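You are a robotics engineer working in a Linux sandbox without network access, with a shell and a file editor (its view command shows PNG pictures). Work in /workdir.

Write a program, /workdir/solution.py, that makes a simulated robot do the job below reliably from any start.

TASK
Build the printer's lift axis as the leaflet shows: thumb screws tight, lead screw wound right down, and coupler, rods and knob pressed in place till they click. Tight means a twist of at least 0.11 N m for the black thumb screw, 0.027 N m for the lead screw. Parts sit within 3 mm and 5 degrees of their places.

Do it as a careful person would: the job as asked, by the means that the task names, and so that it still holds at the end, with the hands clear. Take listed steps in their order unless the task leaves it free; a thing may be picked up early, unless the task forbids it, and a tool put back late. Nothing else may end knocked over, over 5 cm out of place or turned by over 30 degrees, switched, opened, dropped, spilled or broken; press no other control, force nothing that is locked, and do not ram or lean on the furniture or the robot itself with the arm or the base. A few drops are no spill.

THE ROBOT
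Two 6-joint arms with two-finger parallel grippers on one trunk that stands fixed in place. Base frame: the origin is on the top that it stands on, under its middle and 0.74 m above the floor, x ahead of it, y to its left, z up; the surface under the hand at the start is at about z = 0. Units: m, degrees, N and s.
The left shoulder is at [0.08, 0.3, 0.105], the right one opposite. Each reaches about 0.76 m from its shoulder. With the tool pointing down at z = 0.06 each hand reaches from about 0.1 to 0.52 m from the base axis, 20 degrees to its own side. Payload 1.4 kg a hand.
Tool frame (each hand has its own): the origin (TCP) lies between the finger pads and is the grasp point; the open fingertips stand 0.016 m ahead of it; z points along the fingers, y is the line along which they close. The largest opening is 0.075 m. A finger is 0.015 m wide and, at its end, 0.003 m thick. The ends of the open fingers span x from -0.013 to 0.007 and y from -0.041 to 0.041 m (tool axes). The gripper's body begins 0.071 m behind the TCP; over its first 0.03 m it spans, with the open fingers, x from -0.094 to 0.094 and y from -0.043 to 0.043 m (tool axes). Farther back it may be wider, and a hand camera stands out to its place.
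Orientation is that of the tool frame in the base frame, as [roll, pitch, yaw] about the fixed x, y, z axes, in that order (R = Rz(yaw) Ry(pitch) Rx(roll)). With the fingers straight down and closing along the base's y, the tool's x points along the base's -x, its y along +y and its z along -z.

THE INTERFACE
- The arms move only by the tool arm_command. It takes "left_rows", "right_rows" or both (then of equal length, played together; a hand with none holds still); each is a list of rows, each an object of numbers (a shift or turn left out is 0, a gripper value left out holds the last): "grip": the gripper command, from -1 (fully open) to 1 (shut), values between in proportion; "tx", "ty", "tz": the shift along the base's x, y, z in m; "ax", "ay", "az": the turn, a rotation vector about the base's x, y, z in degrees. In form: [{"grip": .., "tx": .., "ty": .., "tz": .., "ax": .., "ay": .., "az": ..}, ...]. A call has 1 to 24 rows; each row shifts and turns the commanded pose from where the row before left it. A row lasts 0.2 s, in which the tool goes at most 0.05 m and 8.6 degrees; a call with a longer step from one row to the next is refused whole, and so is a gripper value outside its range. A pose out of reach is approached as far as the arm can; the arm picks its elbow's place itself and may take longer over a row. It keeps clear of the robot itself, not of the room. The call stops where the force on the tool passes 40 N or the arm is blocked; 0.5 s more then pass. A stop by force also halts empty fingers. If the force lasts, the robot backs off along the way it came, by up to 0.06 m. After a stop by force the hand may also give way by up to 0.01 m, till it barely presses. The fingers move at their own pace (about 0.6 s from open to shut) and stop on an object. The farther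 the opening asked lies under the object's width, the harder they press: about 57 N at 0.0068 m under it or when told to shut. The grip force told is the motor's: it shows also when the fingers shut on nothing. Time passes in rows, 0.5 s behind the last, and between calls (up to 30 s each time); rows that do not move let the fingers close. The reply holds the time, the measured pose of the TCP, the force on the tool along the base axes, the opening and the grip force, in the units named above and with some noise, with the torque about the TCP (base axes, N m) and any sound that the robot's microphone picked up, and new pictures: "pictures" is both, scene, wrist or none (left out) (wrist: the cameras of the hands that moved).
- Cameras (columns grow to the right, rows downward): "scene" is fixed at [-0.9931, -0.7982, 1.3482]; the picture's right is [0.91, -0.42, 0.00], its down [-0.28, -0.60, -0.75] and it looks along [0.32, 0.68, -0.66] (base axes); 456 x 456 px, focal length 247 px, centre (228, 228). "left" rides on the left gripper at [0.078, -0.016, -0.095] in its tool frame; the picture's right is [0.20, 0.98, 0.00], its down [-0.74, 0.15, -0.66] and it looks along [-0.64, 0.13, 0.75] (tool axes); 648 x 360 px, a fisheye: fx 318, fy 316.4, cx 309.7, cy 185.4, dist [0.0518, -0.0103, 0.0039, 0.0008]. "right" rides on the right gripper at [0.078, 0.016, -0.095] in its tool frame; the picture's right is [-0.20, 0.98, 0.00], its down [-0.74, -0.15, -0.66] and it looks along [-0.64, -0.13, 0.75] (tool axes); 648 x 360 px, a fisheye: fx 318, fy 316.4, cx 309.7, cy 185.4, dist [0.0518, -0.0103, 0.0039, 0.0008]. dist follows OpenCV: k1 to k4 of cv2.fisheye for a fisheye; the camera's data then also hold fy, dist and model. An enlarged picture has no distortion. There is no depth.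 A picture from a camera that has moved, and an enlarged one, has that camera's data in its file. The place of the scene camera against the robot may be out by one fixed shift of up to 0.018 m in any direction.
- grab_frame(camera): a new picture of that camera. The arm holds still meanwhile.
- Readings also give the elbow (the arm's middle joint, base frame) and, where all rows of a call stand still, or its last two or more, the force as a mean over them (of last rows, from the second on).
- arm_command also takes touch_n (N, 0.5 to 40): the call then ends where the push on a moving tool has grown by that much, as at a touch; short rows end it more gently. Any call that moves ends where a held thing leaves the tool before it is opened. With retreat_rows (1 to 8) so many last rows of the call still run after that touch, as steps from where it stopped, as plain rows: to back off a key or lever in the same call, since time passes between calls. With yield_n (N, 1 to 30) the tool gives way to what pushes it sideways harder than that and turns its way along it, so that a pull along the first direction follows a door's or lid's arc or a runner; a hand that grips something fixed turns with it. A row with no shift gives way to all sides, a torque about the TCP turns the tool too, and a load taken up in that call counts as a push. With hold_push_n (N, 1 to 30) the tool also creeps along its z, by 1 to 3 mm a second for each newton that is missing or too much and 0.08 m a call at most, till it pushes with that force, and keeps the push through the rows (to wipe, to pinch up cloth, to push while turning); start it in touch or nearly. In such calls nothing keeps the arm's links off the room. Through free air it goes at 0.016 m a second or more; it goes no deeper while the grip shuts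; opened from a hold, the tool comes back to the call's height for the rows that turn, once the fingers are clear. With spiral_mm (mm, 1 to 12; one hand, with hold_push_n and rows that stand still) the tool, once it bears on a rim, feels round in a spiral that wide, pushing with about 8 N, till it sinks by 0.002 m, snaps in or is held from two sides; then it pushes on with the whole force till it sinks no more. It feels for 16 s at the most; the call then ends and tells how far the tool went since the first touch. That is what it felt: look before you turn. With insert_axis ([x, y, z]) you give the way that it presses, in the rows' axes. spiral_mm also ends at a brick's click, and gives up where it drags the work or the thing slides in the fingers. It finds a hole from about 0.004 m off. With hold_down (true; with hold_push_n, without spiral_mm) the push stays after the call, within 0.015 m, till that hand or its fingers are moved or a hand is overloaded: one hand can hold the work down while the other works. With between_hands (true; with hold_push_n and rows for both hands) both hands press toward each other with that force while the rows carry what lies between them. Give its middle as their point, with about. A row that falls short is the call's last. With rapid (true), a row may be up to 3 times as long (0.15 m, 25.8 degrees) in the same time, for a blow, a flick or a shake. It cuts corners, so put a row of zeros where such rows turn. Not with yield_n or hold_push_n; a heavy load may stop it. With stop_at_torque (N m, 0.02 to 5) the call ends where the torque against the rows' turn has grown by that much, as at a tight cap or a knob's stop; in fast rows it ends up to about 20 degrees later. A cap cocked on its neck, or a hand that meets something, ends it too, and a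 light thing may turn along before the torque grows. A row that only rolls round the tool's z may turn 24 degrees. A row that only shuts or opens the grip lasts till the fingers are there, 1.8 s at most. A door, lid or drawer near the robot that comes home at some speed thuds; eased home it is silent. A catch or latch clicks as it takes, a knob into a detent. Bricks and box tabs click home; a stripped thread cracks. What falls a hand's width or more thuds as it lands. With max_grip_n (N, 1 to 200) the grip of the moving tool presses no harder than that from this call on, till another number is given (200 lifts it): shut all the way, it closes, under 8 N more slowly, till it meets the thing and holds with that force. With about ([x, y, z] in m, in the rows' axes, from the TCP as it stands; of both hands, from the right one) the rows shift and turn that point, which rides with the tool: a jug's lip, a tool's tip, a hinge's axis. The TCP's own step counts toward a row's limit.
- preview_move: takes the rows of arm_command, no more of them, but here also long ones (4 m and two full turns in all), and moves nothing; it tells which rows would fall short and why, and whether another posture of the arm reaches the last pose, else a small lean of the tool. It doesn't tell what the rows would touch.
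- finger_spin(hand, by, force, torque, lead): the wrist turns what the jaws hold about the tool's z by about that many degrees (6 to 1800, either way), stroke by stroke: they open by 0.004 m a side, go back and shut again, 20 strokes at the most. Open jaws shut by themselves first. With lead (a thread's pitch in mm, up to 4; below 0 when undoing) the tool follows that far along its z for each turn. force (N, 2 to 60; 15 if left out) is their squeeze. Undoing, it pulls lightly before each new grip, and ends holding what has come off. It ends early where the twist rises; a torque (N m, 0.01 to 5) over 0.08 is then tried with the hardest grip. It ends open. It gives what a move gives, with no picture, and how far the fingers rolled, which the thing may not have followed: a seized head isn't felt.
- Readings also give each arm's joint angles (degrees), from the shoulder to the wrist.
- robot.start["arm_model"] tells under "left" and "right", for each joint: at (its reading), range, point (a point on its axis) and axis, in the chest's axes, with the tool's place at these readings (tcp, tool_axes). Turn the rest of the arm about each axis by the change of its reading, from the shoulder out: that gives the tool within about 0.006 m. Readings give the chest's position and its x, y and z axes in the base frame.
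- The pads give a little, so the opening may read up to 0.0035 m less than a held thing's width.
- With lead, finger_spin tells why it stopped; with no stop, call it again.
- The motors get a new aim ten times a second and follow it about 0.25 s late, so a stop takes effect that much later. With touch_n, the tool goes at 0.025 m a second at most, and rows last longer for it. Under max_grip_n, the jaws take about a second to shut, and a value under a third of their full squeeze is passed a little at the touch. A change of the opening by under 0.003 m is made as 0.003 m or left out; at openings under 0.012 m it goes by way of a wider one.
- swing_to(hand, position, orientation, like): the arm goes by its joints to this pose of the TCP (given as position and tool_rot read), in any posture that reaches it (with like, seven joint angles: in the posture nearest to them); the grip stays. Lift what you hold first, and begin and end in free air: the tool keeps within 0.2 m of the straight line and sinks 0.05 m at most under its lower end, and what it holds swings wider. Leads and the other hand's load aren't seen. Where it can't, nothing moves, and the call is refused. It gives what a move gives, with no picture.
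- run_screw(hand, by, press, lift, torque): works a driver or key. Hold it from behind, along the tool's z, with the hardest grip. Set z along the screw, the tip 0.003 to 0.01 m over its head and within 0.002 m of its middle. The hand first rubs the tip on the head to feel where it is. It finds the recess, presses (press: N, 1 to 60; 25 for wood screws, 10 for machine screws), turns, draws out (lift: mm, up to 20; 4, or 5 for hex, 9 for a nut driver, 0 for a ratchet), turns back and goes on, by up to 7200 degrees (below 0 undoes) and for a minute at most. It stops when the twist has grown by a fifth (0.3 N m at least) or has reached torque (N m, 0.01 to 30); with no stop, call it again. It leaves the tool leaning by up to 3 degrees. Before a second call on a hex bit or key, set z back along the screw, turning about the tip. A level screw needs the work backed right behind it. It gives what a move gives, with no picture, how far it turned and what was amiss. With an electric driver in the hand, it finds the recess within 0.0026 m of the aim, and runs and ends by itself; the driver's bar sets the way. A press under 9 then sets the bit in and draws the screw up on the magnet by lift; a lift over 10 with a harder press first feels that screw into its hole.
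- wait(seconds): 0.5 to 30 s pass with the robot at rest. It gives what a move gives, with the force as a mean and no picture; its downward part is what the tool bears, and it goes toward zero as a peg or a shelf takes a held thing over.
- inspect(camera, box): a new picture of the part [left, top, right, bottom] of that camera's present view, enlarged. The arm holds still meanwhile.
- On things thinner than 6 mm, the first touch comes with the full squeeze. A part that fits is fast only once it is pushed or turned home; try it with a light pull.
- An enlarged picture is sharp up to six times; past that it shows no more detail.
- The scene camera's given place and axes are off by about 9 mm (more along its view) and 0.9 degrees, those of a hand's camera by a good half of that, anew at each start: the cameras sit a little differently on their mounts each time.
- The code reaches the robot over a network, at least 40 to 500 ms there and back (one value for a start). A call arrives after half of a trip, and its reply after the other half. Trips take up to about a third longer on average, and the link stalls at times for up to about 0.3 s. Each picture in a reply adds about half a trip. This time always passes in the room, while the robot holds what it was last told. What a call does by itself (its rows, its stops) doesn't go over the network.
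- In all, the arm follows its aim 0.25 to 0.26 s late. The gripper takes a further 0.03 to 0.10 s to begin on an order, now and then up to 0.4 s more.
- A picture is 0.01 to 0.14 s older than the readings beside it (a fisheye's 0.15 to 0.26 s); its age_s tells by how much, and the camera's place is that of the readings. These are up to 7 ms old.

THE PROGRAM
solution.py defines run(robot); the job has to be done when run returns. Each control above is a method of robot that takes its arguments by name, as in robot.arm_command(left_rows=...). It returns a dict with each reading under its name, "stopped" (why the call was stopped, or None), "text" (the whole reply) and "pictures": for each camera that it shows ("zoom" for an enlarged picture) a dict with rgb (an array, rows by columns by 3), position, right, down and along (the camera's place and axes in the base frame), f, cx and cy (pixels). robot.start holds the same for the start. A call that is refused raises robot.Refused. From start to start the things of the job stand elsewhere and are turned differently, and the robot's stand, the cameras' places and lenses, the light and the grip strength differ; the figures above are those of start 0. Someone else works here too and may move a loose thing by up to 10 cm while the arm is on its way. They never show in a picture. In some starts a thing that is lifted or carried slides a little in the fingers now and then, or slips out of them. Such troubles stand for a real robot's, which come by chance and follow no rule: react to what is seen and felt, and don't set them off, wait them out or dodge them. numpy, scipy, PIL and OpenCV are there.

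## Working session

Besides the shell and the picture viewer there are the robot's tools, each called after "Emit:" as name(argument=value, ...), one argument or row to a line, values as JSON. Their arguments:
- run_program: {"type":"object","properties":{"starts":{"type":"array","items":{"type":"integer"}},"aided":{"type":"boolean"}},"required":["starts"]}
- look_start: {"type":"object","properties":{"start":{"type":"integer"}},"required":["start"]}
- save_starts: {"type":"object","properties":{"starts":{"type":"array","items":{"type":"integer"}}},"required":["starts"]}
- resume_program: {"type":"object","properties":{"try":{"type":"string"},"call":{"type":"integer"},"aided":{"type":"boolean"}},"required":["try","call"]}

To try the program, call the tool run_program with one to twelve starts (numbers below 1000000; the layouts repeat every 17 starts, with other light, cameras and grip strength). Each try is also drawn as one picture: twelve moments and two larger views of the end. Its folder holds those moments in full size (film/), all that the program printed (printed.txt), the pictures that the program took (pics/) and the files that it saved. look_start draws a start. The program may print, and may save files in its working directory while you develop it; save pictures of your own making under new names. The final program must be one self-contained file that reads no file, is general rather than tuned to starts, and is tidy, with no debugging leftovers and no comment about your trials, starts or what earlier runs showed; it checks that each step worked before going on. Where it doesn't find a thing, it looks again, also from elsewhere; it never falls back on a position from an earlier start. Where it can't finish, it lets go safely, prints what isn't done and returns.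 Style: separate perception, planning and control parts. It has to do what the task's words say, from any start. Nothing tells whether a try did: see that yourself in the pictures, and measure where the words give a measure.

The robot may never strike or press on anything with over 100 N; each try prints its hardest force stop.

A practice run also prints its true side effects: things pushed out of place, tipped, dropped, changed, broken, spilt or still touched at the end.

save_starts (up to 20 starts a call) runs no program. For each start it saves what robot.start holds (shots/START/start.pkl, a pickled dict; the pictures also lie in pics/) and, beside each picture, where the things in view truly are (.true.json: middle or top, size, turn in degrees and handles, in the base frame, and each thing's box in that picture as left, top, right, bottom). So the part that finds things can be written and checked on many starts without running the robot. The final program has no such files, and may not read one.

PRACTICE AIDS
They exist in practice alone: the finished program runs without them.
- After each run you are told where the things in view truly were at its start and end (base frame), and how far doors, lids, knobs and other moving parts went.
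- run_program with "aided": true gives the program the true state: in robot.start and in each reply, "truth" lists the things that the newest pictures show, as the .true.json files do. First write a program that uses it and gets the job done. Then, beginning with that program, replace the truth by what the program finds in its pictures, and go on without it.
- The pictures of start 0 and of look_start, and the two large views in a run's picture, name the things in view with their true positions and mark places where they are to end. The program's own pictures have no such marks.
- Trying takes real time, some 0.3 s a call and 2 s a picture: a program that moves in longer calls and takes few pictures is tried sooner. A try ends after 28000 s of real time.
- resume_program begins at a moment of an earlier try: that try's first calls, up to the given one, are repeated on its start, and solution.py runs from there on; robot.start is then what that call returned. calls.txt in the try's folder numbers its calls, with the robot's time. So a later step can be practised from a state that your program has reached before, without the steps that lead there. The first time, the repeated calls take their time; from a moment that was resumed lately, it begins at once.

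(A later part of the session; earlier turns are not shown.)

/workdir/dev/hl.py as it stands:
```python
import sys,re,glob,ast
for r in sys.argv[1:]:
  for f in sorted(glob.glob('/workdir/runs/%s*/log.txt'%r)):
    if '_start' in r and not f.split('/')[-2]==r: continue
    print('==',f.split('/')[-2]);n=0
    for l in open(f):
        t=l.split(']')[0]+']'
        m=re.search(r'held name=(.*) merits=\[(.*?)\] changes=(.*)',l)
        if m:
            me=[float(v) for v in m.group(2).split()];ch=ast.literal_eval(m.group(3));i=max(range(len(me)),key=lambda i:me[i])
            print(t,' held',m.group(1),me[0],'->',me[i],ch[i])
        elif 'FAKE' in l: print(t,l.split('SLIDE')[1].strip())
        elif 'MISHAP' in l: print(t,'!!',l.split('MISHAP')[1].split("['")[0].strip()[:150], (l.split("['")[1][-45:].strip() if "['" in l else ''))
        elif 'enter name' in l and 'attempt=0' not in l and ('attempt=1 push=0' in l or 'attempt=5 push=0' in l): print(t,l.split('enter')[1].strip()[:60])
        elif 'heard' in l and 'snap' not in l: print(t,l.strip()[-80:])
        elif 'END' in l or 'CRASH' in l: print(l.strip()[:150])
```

```bash
cd /workdir/dev; python3 hl.py 047_start15 047_start16 047_start8 2>&1 | cut -c1-230 | awk '!seen[substr($0,index($0,"]"))]++' | head -60
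```

```text
== 047_start15
[150 271]  held motor 0.8 -> 0.8 [0, 0, 0, 0, 0, 0]
[153 282] name=motor attempt=1 push=0.0 past=6.5369 F=[ 0.   0.5 -2. ]
[179 311]  held strap 0.48 -> 0.48 [0, 0, 0, 0, 0, 0]
[209 389]  held screw 1 0.9 -> 0.9 [0, 0, 1, 0, 1, 0]
[247 444]  held screw 1 0.77 -> 0.82 [4, 1, 0, 0, -8, 0]
[248 450] !! Setback the screw 1 has slid in the fingers fit', 'put', 'lower', 'enter', 'look']
[262 462]  held screw 1 0.88 -> 0.88 [0, 0, 0, 0, 0, 0]
[304 540] !! Missing the screw 2 is not where it was fit', 'fetch', 'take', 'grasp']
[344 602]  held screw 2 0.48 -> 0.82 [-3, 0, 4, 0, 0, -1]
[356 612]  held screw 2 0.88 -> 0.88 [1, 0, 0, 0, -1, 0]
[363 626] name=screw 2 attempt=1 push=0.0 past=7.3012 F=[0.  0.  1.5]
[663 1253]  held coupler 0.47 -> 0.85 [1, 1, 0, 1, 0, 0]
[728 1349]  held rod 1 0.25 -> 0.5 [17, -2, 9, -1, -10, -2]
[729 1355] !! Setback the rod 1 has slid in the fingers fit', 'put', 'lower', 'enter', 'look']
[732 1359] !! BadGrasp the rod 1 cannot reach its place in this grasp fit', 'put', '__init__']
[735 1363] !! Setback there is no place to set the rod 1 down recover', 'set_down']
[777 1430] END foot [0.188, -0.08] -117 | screw 2 [-1, 0, 0]/0 | coupler [0, 0, -1]/0
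== 047_start16
[255 379]  held screw 1 0.7 -> 0.84 [-6, 0, 1, 1, 15, 0]
[270 392]  held screw 1 0.92 -> 0.92 [-1, 0, 0, 0, -1, 0]
[325 474]  held screw 2 0.67 -> 0.83 [-6, 0, 2, 1, 14, 0]
[326 478] !! Setback the screw 2 has slid in the fingers fit', 'put', 'lower', 'enter', 'look']
[340 486]  held screw 2 0.87 -> 0.87 [0, 0, 0, 0, 0, 0]
[652 1068]  held coupler 0.82 -> 0.82 [0, 0, 0, 0, 0, 0]
[655 1076] name=coupler attempt=1 push=0.0 past=5.4083 F=[-0.9 -0.1  0.
[1151 1788]  held top block 0.66 -> 0.66 [0, 0, 0, 0, 0, 0]
[1155 1797] name=top block attempt=1 push=0.0 past=1.0638 F=[0.7 1.7 1.8
[1226 1867]  held knob 0.85 -> 0.85 [0, 0, 0, 0, 0, 0]
[1232 1876] name=knob attempt=1 push=0.0 past=2.4379 F=[ 0.5 -0.4  0.9]
[1252 1907] END foot [0.219, 0.089] -161 | top block [0, 0, -1]/0 | knob [0, 0, 0]/0
== 047_start8
[195 294]  held screw 1 0.82 -> 0.84 [0, 0, 2, 0, 11, 0]
[226 344]  held screw 1 0.82 -> 0.82 [3, 0, 2, 0, -1, 0]
[238 353]  held screw 1 0.84 -> 0.84 [-1, 0, 0, 0, 2, 0]
[241 360] name=screw 1 attempt=1 push=0.0 past=4.9394 F=[ 0.3 -1.   1.
[289 452]  held screw 2 0.79 -> 0.79 [1, 0, 0, 0, -1, 0]
[323 492]  held screw 2 0.89 -> 0.89 [1, 0, -4, 0, 0, 0]
[629 1092]  held coupler 0.8 -> 0.8 [0, 0, 0, 0, 2, 0]
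[646 1115] !! Setback the left arm stopped: stopped in row 8 (left hand): the held thing left the tool; the commanded pose is now the measured one ', 'arrive', 'approach', 'travel', 'follow']
[687 1174]  held coupler 0.75 -> 0.75 [1, 0, -1, 0, 1, 0]
[700 1183]  held coupler 0.77 -> 0.77 [0, 0, 0, 0, 0, 0]
[704 1191] name=coupler attempt=1 push=0.0 past=1.5965 F=[ 0.3 -0.9  0.
[865 1420] !! Missing the carriage is not where it was fit', 'fetch']
[927 1517] END foot [0.287, -0.011] -165 | sleeve 1 [-81, -21, 0]/0 | sleeve 2 [1, 1, 0]/0
```

```bash
cd /workdir/dev; W=220 ./lg 047_start15 'STEP fit the rod 1' | head -50; echo; W=220 ./lg 047_start12 'STEP fit the rod 2' | head -40; ls ../runs/047_start15/*.ck ../runs/047_start12/*.ck ../runs/047_start8/*.ck | xargs -n1 basename | tr '\n' ' '
```

```text
[707 1325] STEP fit the rod 1 cpu 95 rss 500 foot [0.188, -0.08] -117 | screw 2 [-1, 0, 0]/0 | coupler [0, 0, -1]/0
[707 1325] move name=rod 1 hand=right cost=1.8365 tilt=20.0 pinch=[0.    0.    0.108] relay=False
[718 1339] gripped name=rod 1 w=0.009 miss=[-0.2  0.3 -0.6]
[725 1349] fit#279 left rod 1 sup 0.20 n 64 surprise 1.5 BAD [ 4.6 -0.1  0.4 -0.  -1.7  0. ]
[726 1349] fit#280 right rod 1 sup 0.35 n 84 surprise 1.2 BAD [ 0.9  0.5 -0.2  0.1 -0.3 -0. ]
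[728 1349] fit#288 left rod 1 sup 0.26 n 61 surprise 0.8 BAD [ 0.7 -0.  -0.4 -0.  -0.3  0. ]
[728 1349] held name=rod 1 merits=[0.25 0.47 0.5  0.4  0.3  0.41 0.42] changes=[[0, 0, 0, 0, 0, 0], [18, 1, 6, 1, -10, -1], [17, -2, 9, -1, -10, -2], [17, 1, 12, 0, -8, 0], [45, -2, 14, -1, -23, 0], [26, -3, 7, -2, -13, 
[729 1355] MISHAP Setback the rod 1 has slid in the fingers ['fit', 'put', 'lower', 'enter', 'look']
[732 1359] MISHAP BadGrasp the rod 1 cannot reach its place in this grasp ['fit', 'put', '__init__']
[735 1363] MISHAP Setback there is no place to set the rod 1 down ['recover', 'set_down']
[738 1367] MISHAP Setback there is no place to set the rod 1 down ['recover', 'set_down']
[741 1372] MISHAP BadGrasp the rod 1 cannot reach its place in this grasp ['fit', 'put', '__init__']
[744 1376] MISHAP Setback there is no place to set the rod 1 down ['recover', 'set_down']
[747 1380] MISHAP Setback there is no place to set the rod 1 down ['recover', 'set_down']
[750 1385] MISHAP BadGrasp the rod 1 cannot reach its place in this grasp ['fit', 'put', '__init__']
[753 1389] MISHAP Setback there is no place to set the rod 1 down ['recover', 'set_down']
[756 1394] MISHAP Setback there is no place to set the rod 1 down ['recover', 'set_down']
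[759 1398] MISHAP BadGrasp the rod 1 cannot reach its place in this grasp ['fit', 'put', '__init__']
[762 1402] MISHAP Setback there is no place to set the rod 1 down ['recover', 'set_down']
[765 1407] MISHAP Setback there is no place to set the rod 1 down ['recover', 'set_down']
[768 1411] MISHAP BadGrasp the rod 1 cannot reach its place in this grasp ['fit', 'put', '__init__']
[777 1430] END foot [0.188, -0.08] -117 | screw 2 [-1, 0, 0]/0 | coupler [0, 0, -1]/0

[715 1468] STEP fit the rod 2 cpu 102 rss 496 foot [0.292, -0.062] -71 | coupler [0, 0, -1]/0 | rod 1 [0, 0, 0]/0
[715 1468] move name=rod 2 hand=right cost=1.0441 tilt=10.0 pinch=[0.    0.    0.108] relay=False
[726 1489] gripped name=rod 2 w=0.0091 miss=[ 0.2 -0.3  0.9]
[727 1491] FAKE SLIDE rod 2 to find [ 4.5  0.  -8.   0.  -2.6  0. ]
[736 1504] enter name=rod 2 attempt=0 push=0.0 past=6.7157 F=[ 1.6 -0.3 -0.4]
[738 1507] lowered name=rod 2 height=9.3927 floor=2.0 F=[0.7 0.3 7.2] lat=[-0.1  0.6]
[739 1509] MISHAP Setback the rod 2 sticks above its place ['fit', 'put', 'lower']
[742 1513] MISHAP BadGrasp the rod 2 cannot reach its place in this grasp ['fit', 'put', '__init__']
[745 1517] MISHAP Setback there is no place to set the rod 2 down ['recover', 'set_down']
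[748 1522] MISHAP Setback there is no place to set the rod 2 down ['recover', 'set_down']
[751 1526] MISHAP BadGrasp the rod 2 cannot reach its place in this grasp ['fit', 'put', '__init__']
[754 1530] MISHAP Setback there is no place to set the rod 2 down ['recover', 'set_down']
[757 1535] MISHAP Setback there is no place to set the rod 2 down ['recover', 'set_down']
[760 1540] MISHAP BadGrasp the rod 2 cannot reach its place in this grasp ['fit', 'put', '__init__']
[763 1544] MISHAP Setback there is no place to set the rod 2 down ['recover', 'set_down']
[766 1548] MISHAP Setback there is no place to set the rod 2 down ['recover', 'set_down']
[769 1552] MISHAP BadGrasp the rod 2 cannot reach its place in this grasp ['fit', 'put', '__init__']
[772 1557] MISHAP Setback there is no place to set the rod 2 down ['recover', 'set_down']
[775 1561] MISHAP Setback there is no place to set the rod 2 down ['recover', 'set_down']
[778 1566] MISHAP BadGrasp the rod 2 cannot reach its place in this grasp ['fit', 'put', '__init__']
[786 1583] END foot [0.292, -0.062] -71 | coupler [0, 0, -1]/0 | rod 1 [0, 0, 0]/0
0000.ck 0110.ck 0183.ck 0222.ck 0309.ck 0370.ck 0484.ck 0604.ck 0639.ck 0680.ck 0715.ck 0000.ck 0120.ck 0159.ck 0193.ck 0271.ck 0369.ck 0481.ck 0602.ck 0642.ck 0707.ck 0000.ck 0115.ck 0146.ck 0177.ck 0247.ck 0333.ck 0450.ck 0578.ck 0614.ck 0717.ck 0762.ck 0798.ck 0830.ck 0865.ck 
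```

```bash
cd /workdir/dev; cat src/g_plan.py src/c_robot.py
```

```text
# ======================================================================================
# Planning
# ======================================================================================

class Clutter:
    """All that stands on the table beside the known parts, from its height on each cell of a map."""

    def __init__(self, table):
        self.cell, self.ground = 2 * table.CELL, table.grid[1::2, 1::2] - table.CELL / 2
        self.heights, self.hollows = (cv2.dilate(layer, np.ones((2, 2)))[1::2, 1::2] for layer in table.heights())
        self.low, self.levels = np.r_[self.ground[0, 0], 0.0], np.arange(0, 0.33, self.cell)
        self.extent = (np.r_[self.heights.shape, len(self.levels)] - 1) * self.cell / 2
        self.pose = shift(*self.low + self.extent)
        self.erase(TRUNK, 0.03)

    def erase(self, blocks, margin):
        """Takes the cells under and round known things out of the clutter."""
        ground = np.c_[self.ground.reshape(-1, 2), np.zeros(self.heights.size)]
        self.heights[np.min([block.distance(ground) for block in blocks], 0).reshape(self.heights.shape) < margin] = 0
        free = (self.heights[..., None] <= self.levels) | (self.levels > 0) & (self.levels < self.hollows[..., None])
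        self.field = distance_transform_edt(free) * self.cell - self.cell / 2

    def carve(self, point, radius):
        """Takes a ball out of the clutter."""
        cells = np.moveaxis(np.indices(self.field.shape), 0, -1) * self.cell + self.low
        self.field = np.maximum(self.field, radius - np.linalg.norm(cells - point, axis=-1))

    def distance(self, points):
        return map_coordinates(self.field, ((points - self.low) / self.cell).T, order=1, mode='nearest')


TRUNK = [Block(shift(0, 0, 0.25), (0.042, 0.042, 0.25), True),
         Block(np.eye(4), (0.062, 0.062, 0.015), True),
         *(Block(shift(*shoulder(hand)), (0.044, 0.044, 0.064), True) for hand in HANDS),
         *(Block(shift(*shoulder(hand)), (0.038, 0.102, 0.012)) for hand in HANDS)]
WIDE_BERTH = 0.03
FOOTING = Block(np.eye(4), (0.040, 0.113, 0.081))
BRACKET = Block(shift(0.0134, 0, 0.0326), (0.0284, 0.014, 0.0185))


def guard_gap(hand, q, balls):
    """How far balls on the tool stay outside the room that the robot's own guard keeps free, at these readings."""
    frames = chain(hand, q)
    centres = arm_balls(frames, balls)[0][:, :len(balls)]
    at_shoulder = (centres - shoulder(hand)).reshape(-1, 3)
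    slope = np.abs(at_shoulder) @ [0, 0.539, 0.842] - 0.101
    on_bracket = ((centres - frames[:, 0, None, :3, 3]) @ frames[:, 0, :3, :3]).reshape(-1, 3)
    gap = np.min([np.maximum(FOOTING.distance(at_shoulder), slope), BRACKET.distance(on_bracket) - 0.026,
                  np.linalg.norm(centres[..., :2], axis=-1).ravel() - 0.05], 0)
    return (gap.reshape(len(q), -1) - balls[:, 3]).min(1)


def gaps(centres, radii, blocks):
    """How far each ball is from the table and the blocks, up to a wide berth."""
    points, radius = centres.reshape(-1, 3), np.broadcast_to(radii, centres.shape[:-1]).ravel()
    gap = np.minimum(points[:, 2] - radius, WIDE_BERTH)
    if len(points):
        reach = radius + WIDE_BERTH
        low, high = (points - reach[:, None]).T.copy(), (points + reach[:, None]).T.copy()
        least, most = low.min(1), high.max(1)
        for block in blocks:
            a, b = block.pose[:3, 3] - block.extent, block.pose[:3, 3] + block.extent
            if (b > least).all() and (a < most).all():
                near = np.flatnonzero((low[2] < b[2]) & (low[0] < b[0]) & (high[0] > a[0])
                                      & (low[1] < b[1]) & (high[1] > a[1]))
                gap[near] = np.minimum(gap[near], block.distance(points[near]) - radius[near])
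    return gap.reshape(centres.shape[:-1])


def body_balls(belief, hand, q, opening):
    """Balls of an arm at one or more postures, as the other arm must avoid them."""
    fingers = finger_balls(opening)
    centres, radii = arm_balls(belief.links(hand, q), np.vstack([fingers[-26:], fingers[:20:3], hand_balls(hand)]))
    return centres.reshape(-1, 3), np.broadcast_to(radii, centres.shape[:-1]).ravel()


class Space:
    """The room as one arm meets it, with its fingers at some opening and perhaps a part in them."""

    def __init__(self, belief, hand, blocks, opening, cargo=None, other=None):
        self.belief, self.hand, self.blocks, self.other = belief, hand, blocks + TRUNK, other
        self.fingers = finger_balls(opening)
        self.on_tool = np.vstack([self.fingers, hand_balls(hand)] + ([] if cargo is None else [cargo]))
        self.bare = len(self.fingers) + len(hand_balls(hand))

    def slack(self, q):
        """Degrees left to the nearest joint limit; negative beyond it."""
        reading = q - self.belief.errors[self.hand][0]
        return np.nan_to_num(np.minimum(reading - LOWEST, HIGHEST - reading).min(-1), nan=-90.0)

    def clearance(self, q):
        """The least gap between the arm and anything else, for each posture. The body needs more."""
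        q = np.atleast_2d(q)
        centres, radii = arm_balls(self.belief.links(self.hand, q), self.on_tool)
        count = len(self.on_tool)
        moving = np.r_[:count, count + BELOW_ELBOW:len(radii)]
        gap = gaps(centres[:, moving], radii[moving], self.blocks).min(1)
        gap = np.minimum(gap, wrist_reach(q) - 0.055)
        coarse = np.r_[:6, 8:len(self.fingers) - 4:3, len(self.fingers) - 4:count]
        own = count + np.arange(BELOW_ELBOW)
        apart = np.linalg.norm(centres[:, coarse, None] - centres[:, None, own], axis=-1)
        gap = np.minimum(gap, (apart - radii[coarse, None] - radii[own]).min((1, 2)) - 0.006)
        close = np.flatnonzero(np.minimum(*(np.linalg.norm(centres[:, 0, :2] - axis, axis=1) for axis in (0, shoulder(self.hand)[:2]))) < 0.26)
        if len(close):
            guarded = guard_gap(self.hand, q[close] - self.belief.errors[self.hand][0], self.on_tool[coarse[coarse < self.bare]])
            gap[close] = np.minimum(gap[close], guarded - self.belief.shyness)
        if self.other is not None:
            mine = np.r_[coarse, count + BELOW_ELBOW - 2:len(radii)]
            apart = cdist(centres[:, mine].reshape(-1, 3), self.other[0]) - self.other[1]
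            gap = np.minimum(gap, (apart.min(1).reshape(len(q), -1) - radii[mine]).min(1) - 0.02)
        return gap

    def ill_luck(self, q):
        """A cost for postures like those at which something has just gone wrong."""
        away = np.linalg.norm((q[:, None] - np.reshape(self.belief.unlucky[self.hand], (-1, 6))) * JOINT_SWEEP, axis=-1)
        return 0.8 * np.exp(-(away / 0.07) ** 2).sum(1)

    def postures(self, poses, least_slack=2.0):
        """Joint angles and clearance for tool poses; the clearance is -1 out of reach."""
        q = self.belief.solve(self.hand, poses)
        gap = np.full(q.shape[:-1], -1.0)
        reachable = self.slack(q) >= least_slack
        if reachable.any():
            chosen = q[reachable]
            gap[reachable] = np.concatenate([self.clearance(chosen[i:i + 120]) for i in range(0, len(chosen), 120)])
        return q, gap

    def route(self, start, goal, berth=0.018):
        """Postures that lead from start to goal in straight legs of the joints, or None.

        The way keeps a berth from all things, but near its ends only as much as these have. Where none
        is soon found, the legs that the arm has lately come by count as short."""
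        rng, nodes = np.random.default_rng(0), np.array([start, goal])
        at_ends, blocked, free, trodden = self.clearance(nodes) - 0.002, set(), set(), ()

        def clear(q):
            away = cdist(q * JOINT_SWEEP, np.array([start, goal]) * JOINT_SWEEP)
            needed = (at_ends + np.maximum(0, 0.2 * away - 0.008)).min(1)
            return self.clearance(q) >= np.minimum(berth, needed)

        for count in (0, 30, 90, 200):
            stones = self.stepping_stones(start, goal, count, rng)
            nodes = np.vstack([nodes, stones[clear(stones)]]) if len(stones) else nodes
            if count == 90:
                trodden = len(nodes) + np.arange(len(self.belief.trodden[self.hand]))
                nodes = np.vstack([nodes, *self.belief.trodden[self.hand]])
            apart = cdist(nodes * JOINT_SWEEP, nodes * JOINT_SWEEP) + 0.03
            lengths = apart.copy()
            for a, b in zip(trodden, trodden[1:]):
                lengths[a, b] = lengths[b, a] = 0.1 * apart[a, b]
            for a, b in blocked:
                lengths[a, b] = lengths[b, a] = 0
            for _ in range(200):
                before, way = dijkstra(lengths, indices=1, return_predecessors=True)[1], [0]
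                if before[0] < 0:
                    break
                while way[-1] != 1:
                    way.append(before[way[-1]])
                for a, b in zip(way, way[1:]):
                    if (a, b) not in free and not clear(np.linspace(nodes[a], nodes[b], int(apart[a, b] / 0.012))).all():
                        blocked.add((a, b))
                        lengths[a, b] = lengths[b, a] = 0
                        break
                    free.add((a, b))
                else:
                    return nodes[way[1:]]
        return None

    def stepping_stones(self, start, goal, count, rng):
        """Postures between two others and above them, some a little way from either, and some with the arm folded."""
        if not count:
            return np.zeros((0, 6))
        share = np.clip(rng.uniform(-0.4, 1.4, (count, 1)), 0, 1)
        lifted = rng.uniform([-25, -50, -40, -45, -20, -25], [25, 5, 25, 20, 20, 25], (count, 6))
        q = start + share * (goal - start) + lifted * rng.uniform(0.2, 1.2, (count, 1))
        swings = rng.uniform(min(start[0], goal[0]) - 30, max(start[0], goal[0]) + 30, count // 3)
        q[:len(swings), 0] = swings
        folded = [np.r_[a[0], b[1:]] for a in (start, goal) for b in (start, goal, PARKED, RAISED) if a is not b]
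        near = []
        for T in self.belief.frames(self.hand, np.array([start, goal]))[:, 6]:
            near += [moved(T, rise * Z) for rise in (0.03, 0.06, 0.1) if count < 50]
            for back, aside, tilt in rng.uniform([0, -0.08, -25], [0.08, 0.03, 25], (count // 6, 3)):
                near.append(T @ shift(aside, 0, -back) @ turn(Y, tilt))
        q = np.vstack([q, folded, self.belief.solve(self.hand, np.array(near))])
        return q[self.slack(q) > 2]


PARKED, RAISED = np.array([42.0, -26, 100, 78, 0, 0]), np.array([0.0, -20, 75, 60, 0, 0])
JOINT_SWEEP = np.radians([0.35, 0.4, 0.38, 0.27, 0.2, 0.14])


def viewing_poses(mount, target, distances, elevations, rolls, asides):
    """Tool poses whose camera sees the target from these places, past the fingertips and so many degrees aside."""
    grids = np.meshgrid(distances, elevations, np.arange(0, 360, 12), rolls, (8, 17), asides)
    d, elevation, azimuth, roll, past, aside = (grid.ravel() for grid in grids)
    sight = Rotation.from_euler('ZYX', np.c_[azimuth, elevation, roll], degrees=True)
    axis = sight * Rotation.from_euler('YZ', np.c_[-past, aside], degrees=True)
    camera = np.tile(np.eye(4), (len(d), 1, 1))
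    camera[:, :3, :3] = axis.as_matrix() @ np.c_[Y, Z, X]
    camera[:, :3, 3] = target - d[:, None] * sight.apply(X)
    return camera @ inverse(mount)


# ======================================================================================
# Model of the robot
# ======================================================================================

HANDS = ('left', 'right')
SIDE = {'left': 1, 'right': -1}
OTHER = {'left': 'right', 'right': 'left'}
LINKS = np.array([[0.06, 0, 0.064], [0.02, 0, 0.041], [0, 0, 0.264], [-0.06, 0, 0.245],
                  [0, 0, 0.074], [0, 0, 0.035], [0.044, 0, 0.1314]])
JOINT_AXES = (2, 1, 1, 1, 0, 2)
LOWEST = np.array([-148.0, -88, 25, -88, -88, -118])
HIGHEST = np.array([173.0, 118, 175, 88, 88, 118])
DOWN = frame(np.diag([-1.0, 1.0, -1.0]))
FULL_OPENING = 0.0748
PINCH = np.array([-1.0, 0.0, 9.0]) * MM
STIFFNESS = np.radians([80.0, 80, 80, 10, 10, 10])


def camera_of(hand):
    return hand + ' camera'


def shoulder(hand):
    return np.array([LINKS[0, 0], 0.3 * SIDE[hand], 0.0])


def joints_of(hand, reported):
    """The six joint angles of the model from the seven of a reading."""
    q = np.array(reported, float)[[0, 1, 3, 4, 5, 6]] - [0, 0, 0, 0, 90, 0]
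    return q * [-SIDE[hand], 1, 1, 1, -SIDE[hand], -SIDE[hand]]


def chain(hand, q):
    """Frames of the six joints and of the tool; q may hold many postures."""
    q = np.radians(q)
    frames = np.zeros(q.shape[:-1] + (7, 4, 4))
    frames[..., range(4), range(4)] = 1
    frames[..., :3, 3] = LINKS
    frames[..., 0, 1, 3] = shoulder(hand)[1]
    for j, axis in enumerate(JOINT_AXES):
        a, b = (axis + 1) % 3, (axis + 2) % 3
        frames[..., j, a, a] = frames[..., j, b, b] = np.cos(q[..., j])
        frames[..., j, b, a] = np.sin(q[..., j])
        frames[..., j, a, b] = -frames[..., j, b, a]
    for j in range(1, 7):
        frames[..., j, :, :] = frames[..., j - 1, :, :] @ frames[..., j, :, :]
    return frames


def tool_at(hand, q):
    return chain(hand, q)[..., 6, :, :]


def joint_twists(frames):
    """How each joint (columns) moves the tool, as twists in the base frame."""
    axes = np.array([frames[j, :3, axis] for j, axis in enumerate(JOINT_AXES)])
    return np.c_[np.cross(frames[:6, :3, 3], axes), axes].T


def solve_joints(hand, T):
    """Joint angles for tool poses; NaN where the arm is too short."""
    R = T[..., :3, :3]
    wrist = T[..., :3, 3] - R @ (LINKS[5] + LINKS[6]) - shoulder(hand)
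    base = np.arctan2(wrist[..., 1], wrist[..., 0])
    cos, sin = np.cos(base)[..., None], np.sin(base)[..., None]
    ahead, aside = cos * R[..., 0, :] + sin * R[..., 1, :], cos * R[..., 1, :] - sin * R[..., 0, :]
    pitch = np.arctan2(ahead[..., 2], R[..., 2, 2]) % (2 * np.pi)
    u = np.hypot(wrist[..., 0], wrist[..., 1]) - LINKS[1, 0] - LINKS[4, 2] * np.sin(pitch)
    v = wrist[..., 2] - LINKS[0, 2] - LINKS[1, 2] - LINKS[4, 2] * np.cos(pitch)
    upper, fore = LINKS[2, 2], norm(LINKS[3])
    bend = (u * u + v * v - upper ** 2 - fore ** 2) / (2 * upper * fore)
    bend = np.arccos(np.where(np.abs(bend) < 1, bend, np.nan))
    lift = np.arctan2(u, v) - np.arctan2(fore * np.sin(bend), upper + fore * np.cos(bend))
    elbow = bend + np.arctan2(-LINKS[3, 0], LINKS[3, 2])
    return np.degrees(np.stack([base, lift, elbow, pitch - lift - elbow,
                                -np.arcsin(np.clip(aside[..., 2], -1, 1)),
                                np.arctan2(aside[..., 0], aside[..., 1])], -1))


def wrist_reach(q):
    """How far the wrist is ahead of the shoulder's upright axis; near that axis the arm can't be steered."""
    upper, fore, hand = np.radians(np.cumsum(q[..., 1:4], -1)).T
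    return (LINKS[1, 0] + LINKS[2, 2] * np.sin(upper) + LINKS[3, 2] * np.sin(fore) + LINKS[3, 0] * np.cos(fore)
            + LINKS[4, 2] * np.sin(hand))


def weight_torques(frames, weights):
    """What weights (last joint that carries it, place, N) put on each joint, in N m."""
    torques = np.zeros(frames.shape[:-3] + (6,))
    for j, axis in enumerate(JOINT_AXES):
        lever = sum(np.asarray(weight)[..., None] * (place - frames[..., j, :3, 3])
                    for joint, place, weight in weights if joint >= j)
        direction = frames[..., j, :3, axis]
        torques[..., j] = direction[..., 1] * lever[..., 0] - direction[..., 0] * lever[..., 1]
    return torques


def load_torques(frames, load):
    return weight_torques(frames, [(5, frames[..., 6, :3, :] @ np.r_[PINCH, 1], load)])


def gravity_torques(frames, load):
    at = frames[..., :3, 3]
    links = [(j, (at[..., j, :] + at[..., j + 1, :]) / 2, weight) for j, weight in ((1, 12.8), (2, 9.8), (3, 4.6))]
    return weight_torques(frames, links + [(4, at[..., 5, :], 3.6), (5, frames[..., 6, :3, :] @ [-0.04, 0, -0.09, 1], 6.9)]
                          ) + load_torques(frames, load)


def yielding(hand, q, load):
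    """How far the soft joints give way to a downward force between the fingers, in degrees."""
    return load_torques(chain(hand, q), load) / STIFFNESS


def strongest_push(hand, q):
    """The downward push, in N, beyond which the motors' aim lies so far ahead that the arm counts as blocked."""
    give = tool_at(hand, q + yielding(hand, q, 1.0)) - tool_at(hand, q)
    return 0.085 / np.linalg.norm(give[..., :3, 3], axis=-1)


# A finger's cross-sections in mm: z, far edge in x, and outer face from the pad's plane.
FINGER_SECTIONS = np.array([[16.6, -7.0, 2.9], [-9.3, -31.0, 7.5], [-47.7, -70.0, 23.6], [-58.0, -92.0, 23.6]])
FINGER_FACE = 5.0


def finger_corners(opening, side, sections):
    return MM * np.array([[x, side * (y + opening / 2 / MM), z] for z, far, outer in sections
                          for x in (far, FINGER_FACE) for y in (0.0, outer)])


def finger_bodies(opening):
    return [Hull(finger_corners(opening, side, FINGER_SECTIONS[i:i + 2]), 'finger')
            for side in (-1, 1) for i in range(len(FINGER_SECTIONS) - 1)]


def finger_balls(opening):
    """Balls (x, y, z, radius) that fill the fingers, in the tool frame."""
    balls = []
    for z, count in ((14.6, 3), (9, 3), (2, 4), (-6, 4), (-15, 4), (-26, 4), (-39, 4), (-54, 5)):
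        far, outer = (np.interp(-z, -FINGER_SECTIONS[:, 0], FINGER_SECTIONS[:, k]) for k in (1, 2))
        radius = max(2.0, outer / 2)
        for x in np.linspace(far + 0.8 * radius, FINGER_FACE - 0.8 * radius, count):
            balls += [(x, side * (opening / 2 / MM + outer / 2), z, radius) for side in (-1, 1)]
    heels = [(-86, side * (opening / 2 / MM + y), -58, 9) for side in (-1, 1) for y in (6, 18)]
    return np.array(balls + heels) * MM


def hand_balls(hand):
    """Balls that fill the gripper's body and its camera, in the tool frame."""
    aside = -16 * SIDE[hand]
    rails = [(x, y, -79, 14) for x in (-82, -58, -32, -6) for y in (-34, 34)]
    racks = [(x, y, -71, 14) for x in (-82, -63, -44, -25, -6) for y in (-18, 0, 18)]
    body = [(-44, 0, z, 36) for z in (-112, -145, -180)]
    camera = [(x, aside * (x + 44) / 129, 0.1 * x - 114, 10) for x in (2, 20, 38, 56)] + [(85, aside, -103, 22)]
    return np.array(racks + rails + body + camera) * MM


# Balls that fill the arm: the joint whose frame they ride in, and (x, y, z, radius) in mm.
ARM_BALLS = [(0, [(0, 0, -30, 42), (20, -15, 41, 40), (20, 15, 41, 40)]),
             (1, [(0, 0, z, 38) for z in (50, 100, 150, 205)] + [(0, 0, 264, 42)]),
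             (2, [(-60, 0, z, 40) for z in (30, 100, 170, 245)]),
             (3, [(-55, 0, 30, 36), (-62, 0, 74, 40)])]
BELOW_ELBOW = 7


def arm_balls(frames, on_tool):
    """Balls of the whole arm at these frames, for one posture or many; on_tool come first."""
    groups = [(6, on_tool)] + [(joint, np.array(balls) * MM) for joint, balls in ARM_BALLS]
    centres = [balls[:, :3] @ np.swapaxes(frames[..., joint, :3, :3], -1, -2) + frames[..., joint, None, :3, 3]
               for joint, balls in groups]
    return np.concatenate(centres, -2), np.concatenate([balls[:, 3] for _, balls in groups])
```

```bash
cd /workdir/dev; grep -n "held name=rod 1" ../runs/047_start15/log.txt | cut -c1-600; cat fv.py; ls ../runs/047_start15/fits | sort -n | tail -8; python3 fv.py 047_start15 3 420 279 280 288
```

```text
441:[728 1349] held name=rod 1 merits=[0.25 0.47 0.5  0.4  0.3  0.41 0.42] changes=[[0, 0, 0, 0, 0, 0], [18, 1, 6, 1, -10, -1], [17, -2, 9, -1, -10, -2], [17, 1, 12, 0, -8, 0], [45, -2, 14, -1, -23, 0], [26, -3, 7, -2, -13, -1], [22, -3, 3, -2, -13, 0]]
from lib import *
# python3 fv.py RUN cols size idx...  (-n: no overlay)
a=sys.argv[1:];plain='-n' in a
if plain: a.remove('-n')
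run,cols,size=a[0],int(a[1]),int(a[2]);ims=[]
for i in a[3:]:
    f=getfit(run,i);im=f['view'].rgb.copy();k=size/max(im.shape[:2]);im=cv2.resize(im,None,fx=k,fy=k,interpolation=cv2.INTER_AREA)
    if not plain:
      for key,c in(('px0',(255,0,255)),('px',(0,255,0))):
        for p in f[key]:
            if np.abs(p).max()<5000: cv2.circle(im,tuple(int(round(((x+.5)*k-.5)*8)) for x in p),6,c,-1,cv2.LINE_AA,3)
    im=np.ascontiguousarray(im[::-1,::-1]);cv2.putText(im,'%s %s %.2f'%(i,f['name'],f['sup']),(3,14),0,0.5,(255,255,0),1);ims.append(im)
show(ims,cols,None,False)
289.jpg
289.pkl
290.jpg
290.pkl
291.jpg
291.pkl
292.jpg
292.pkl
```

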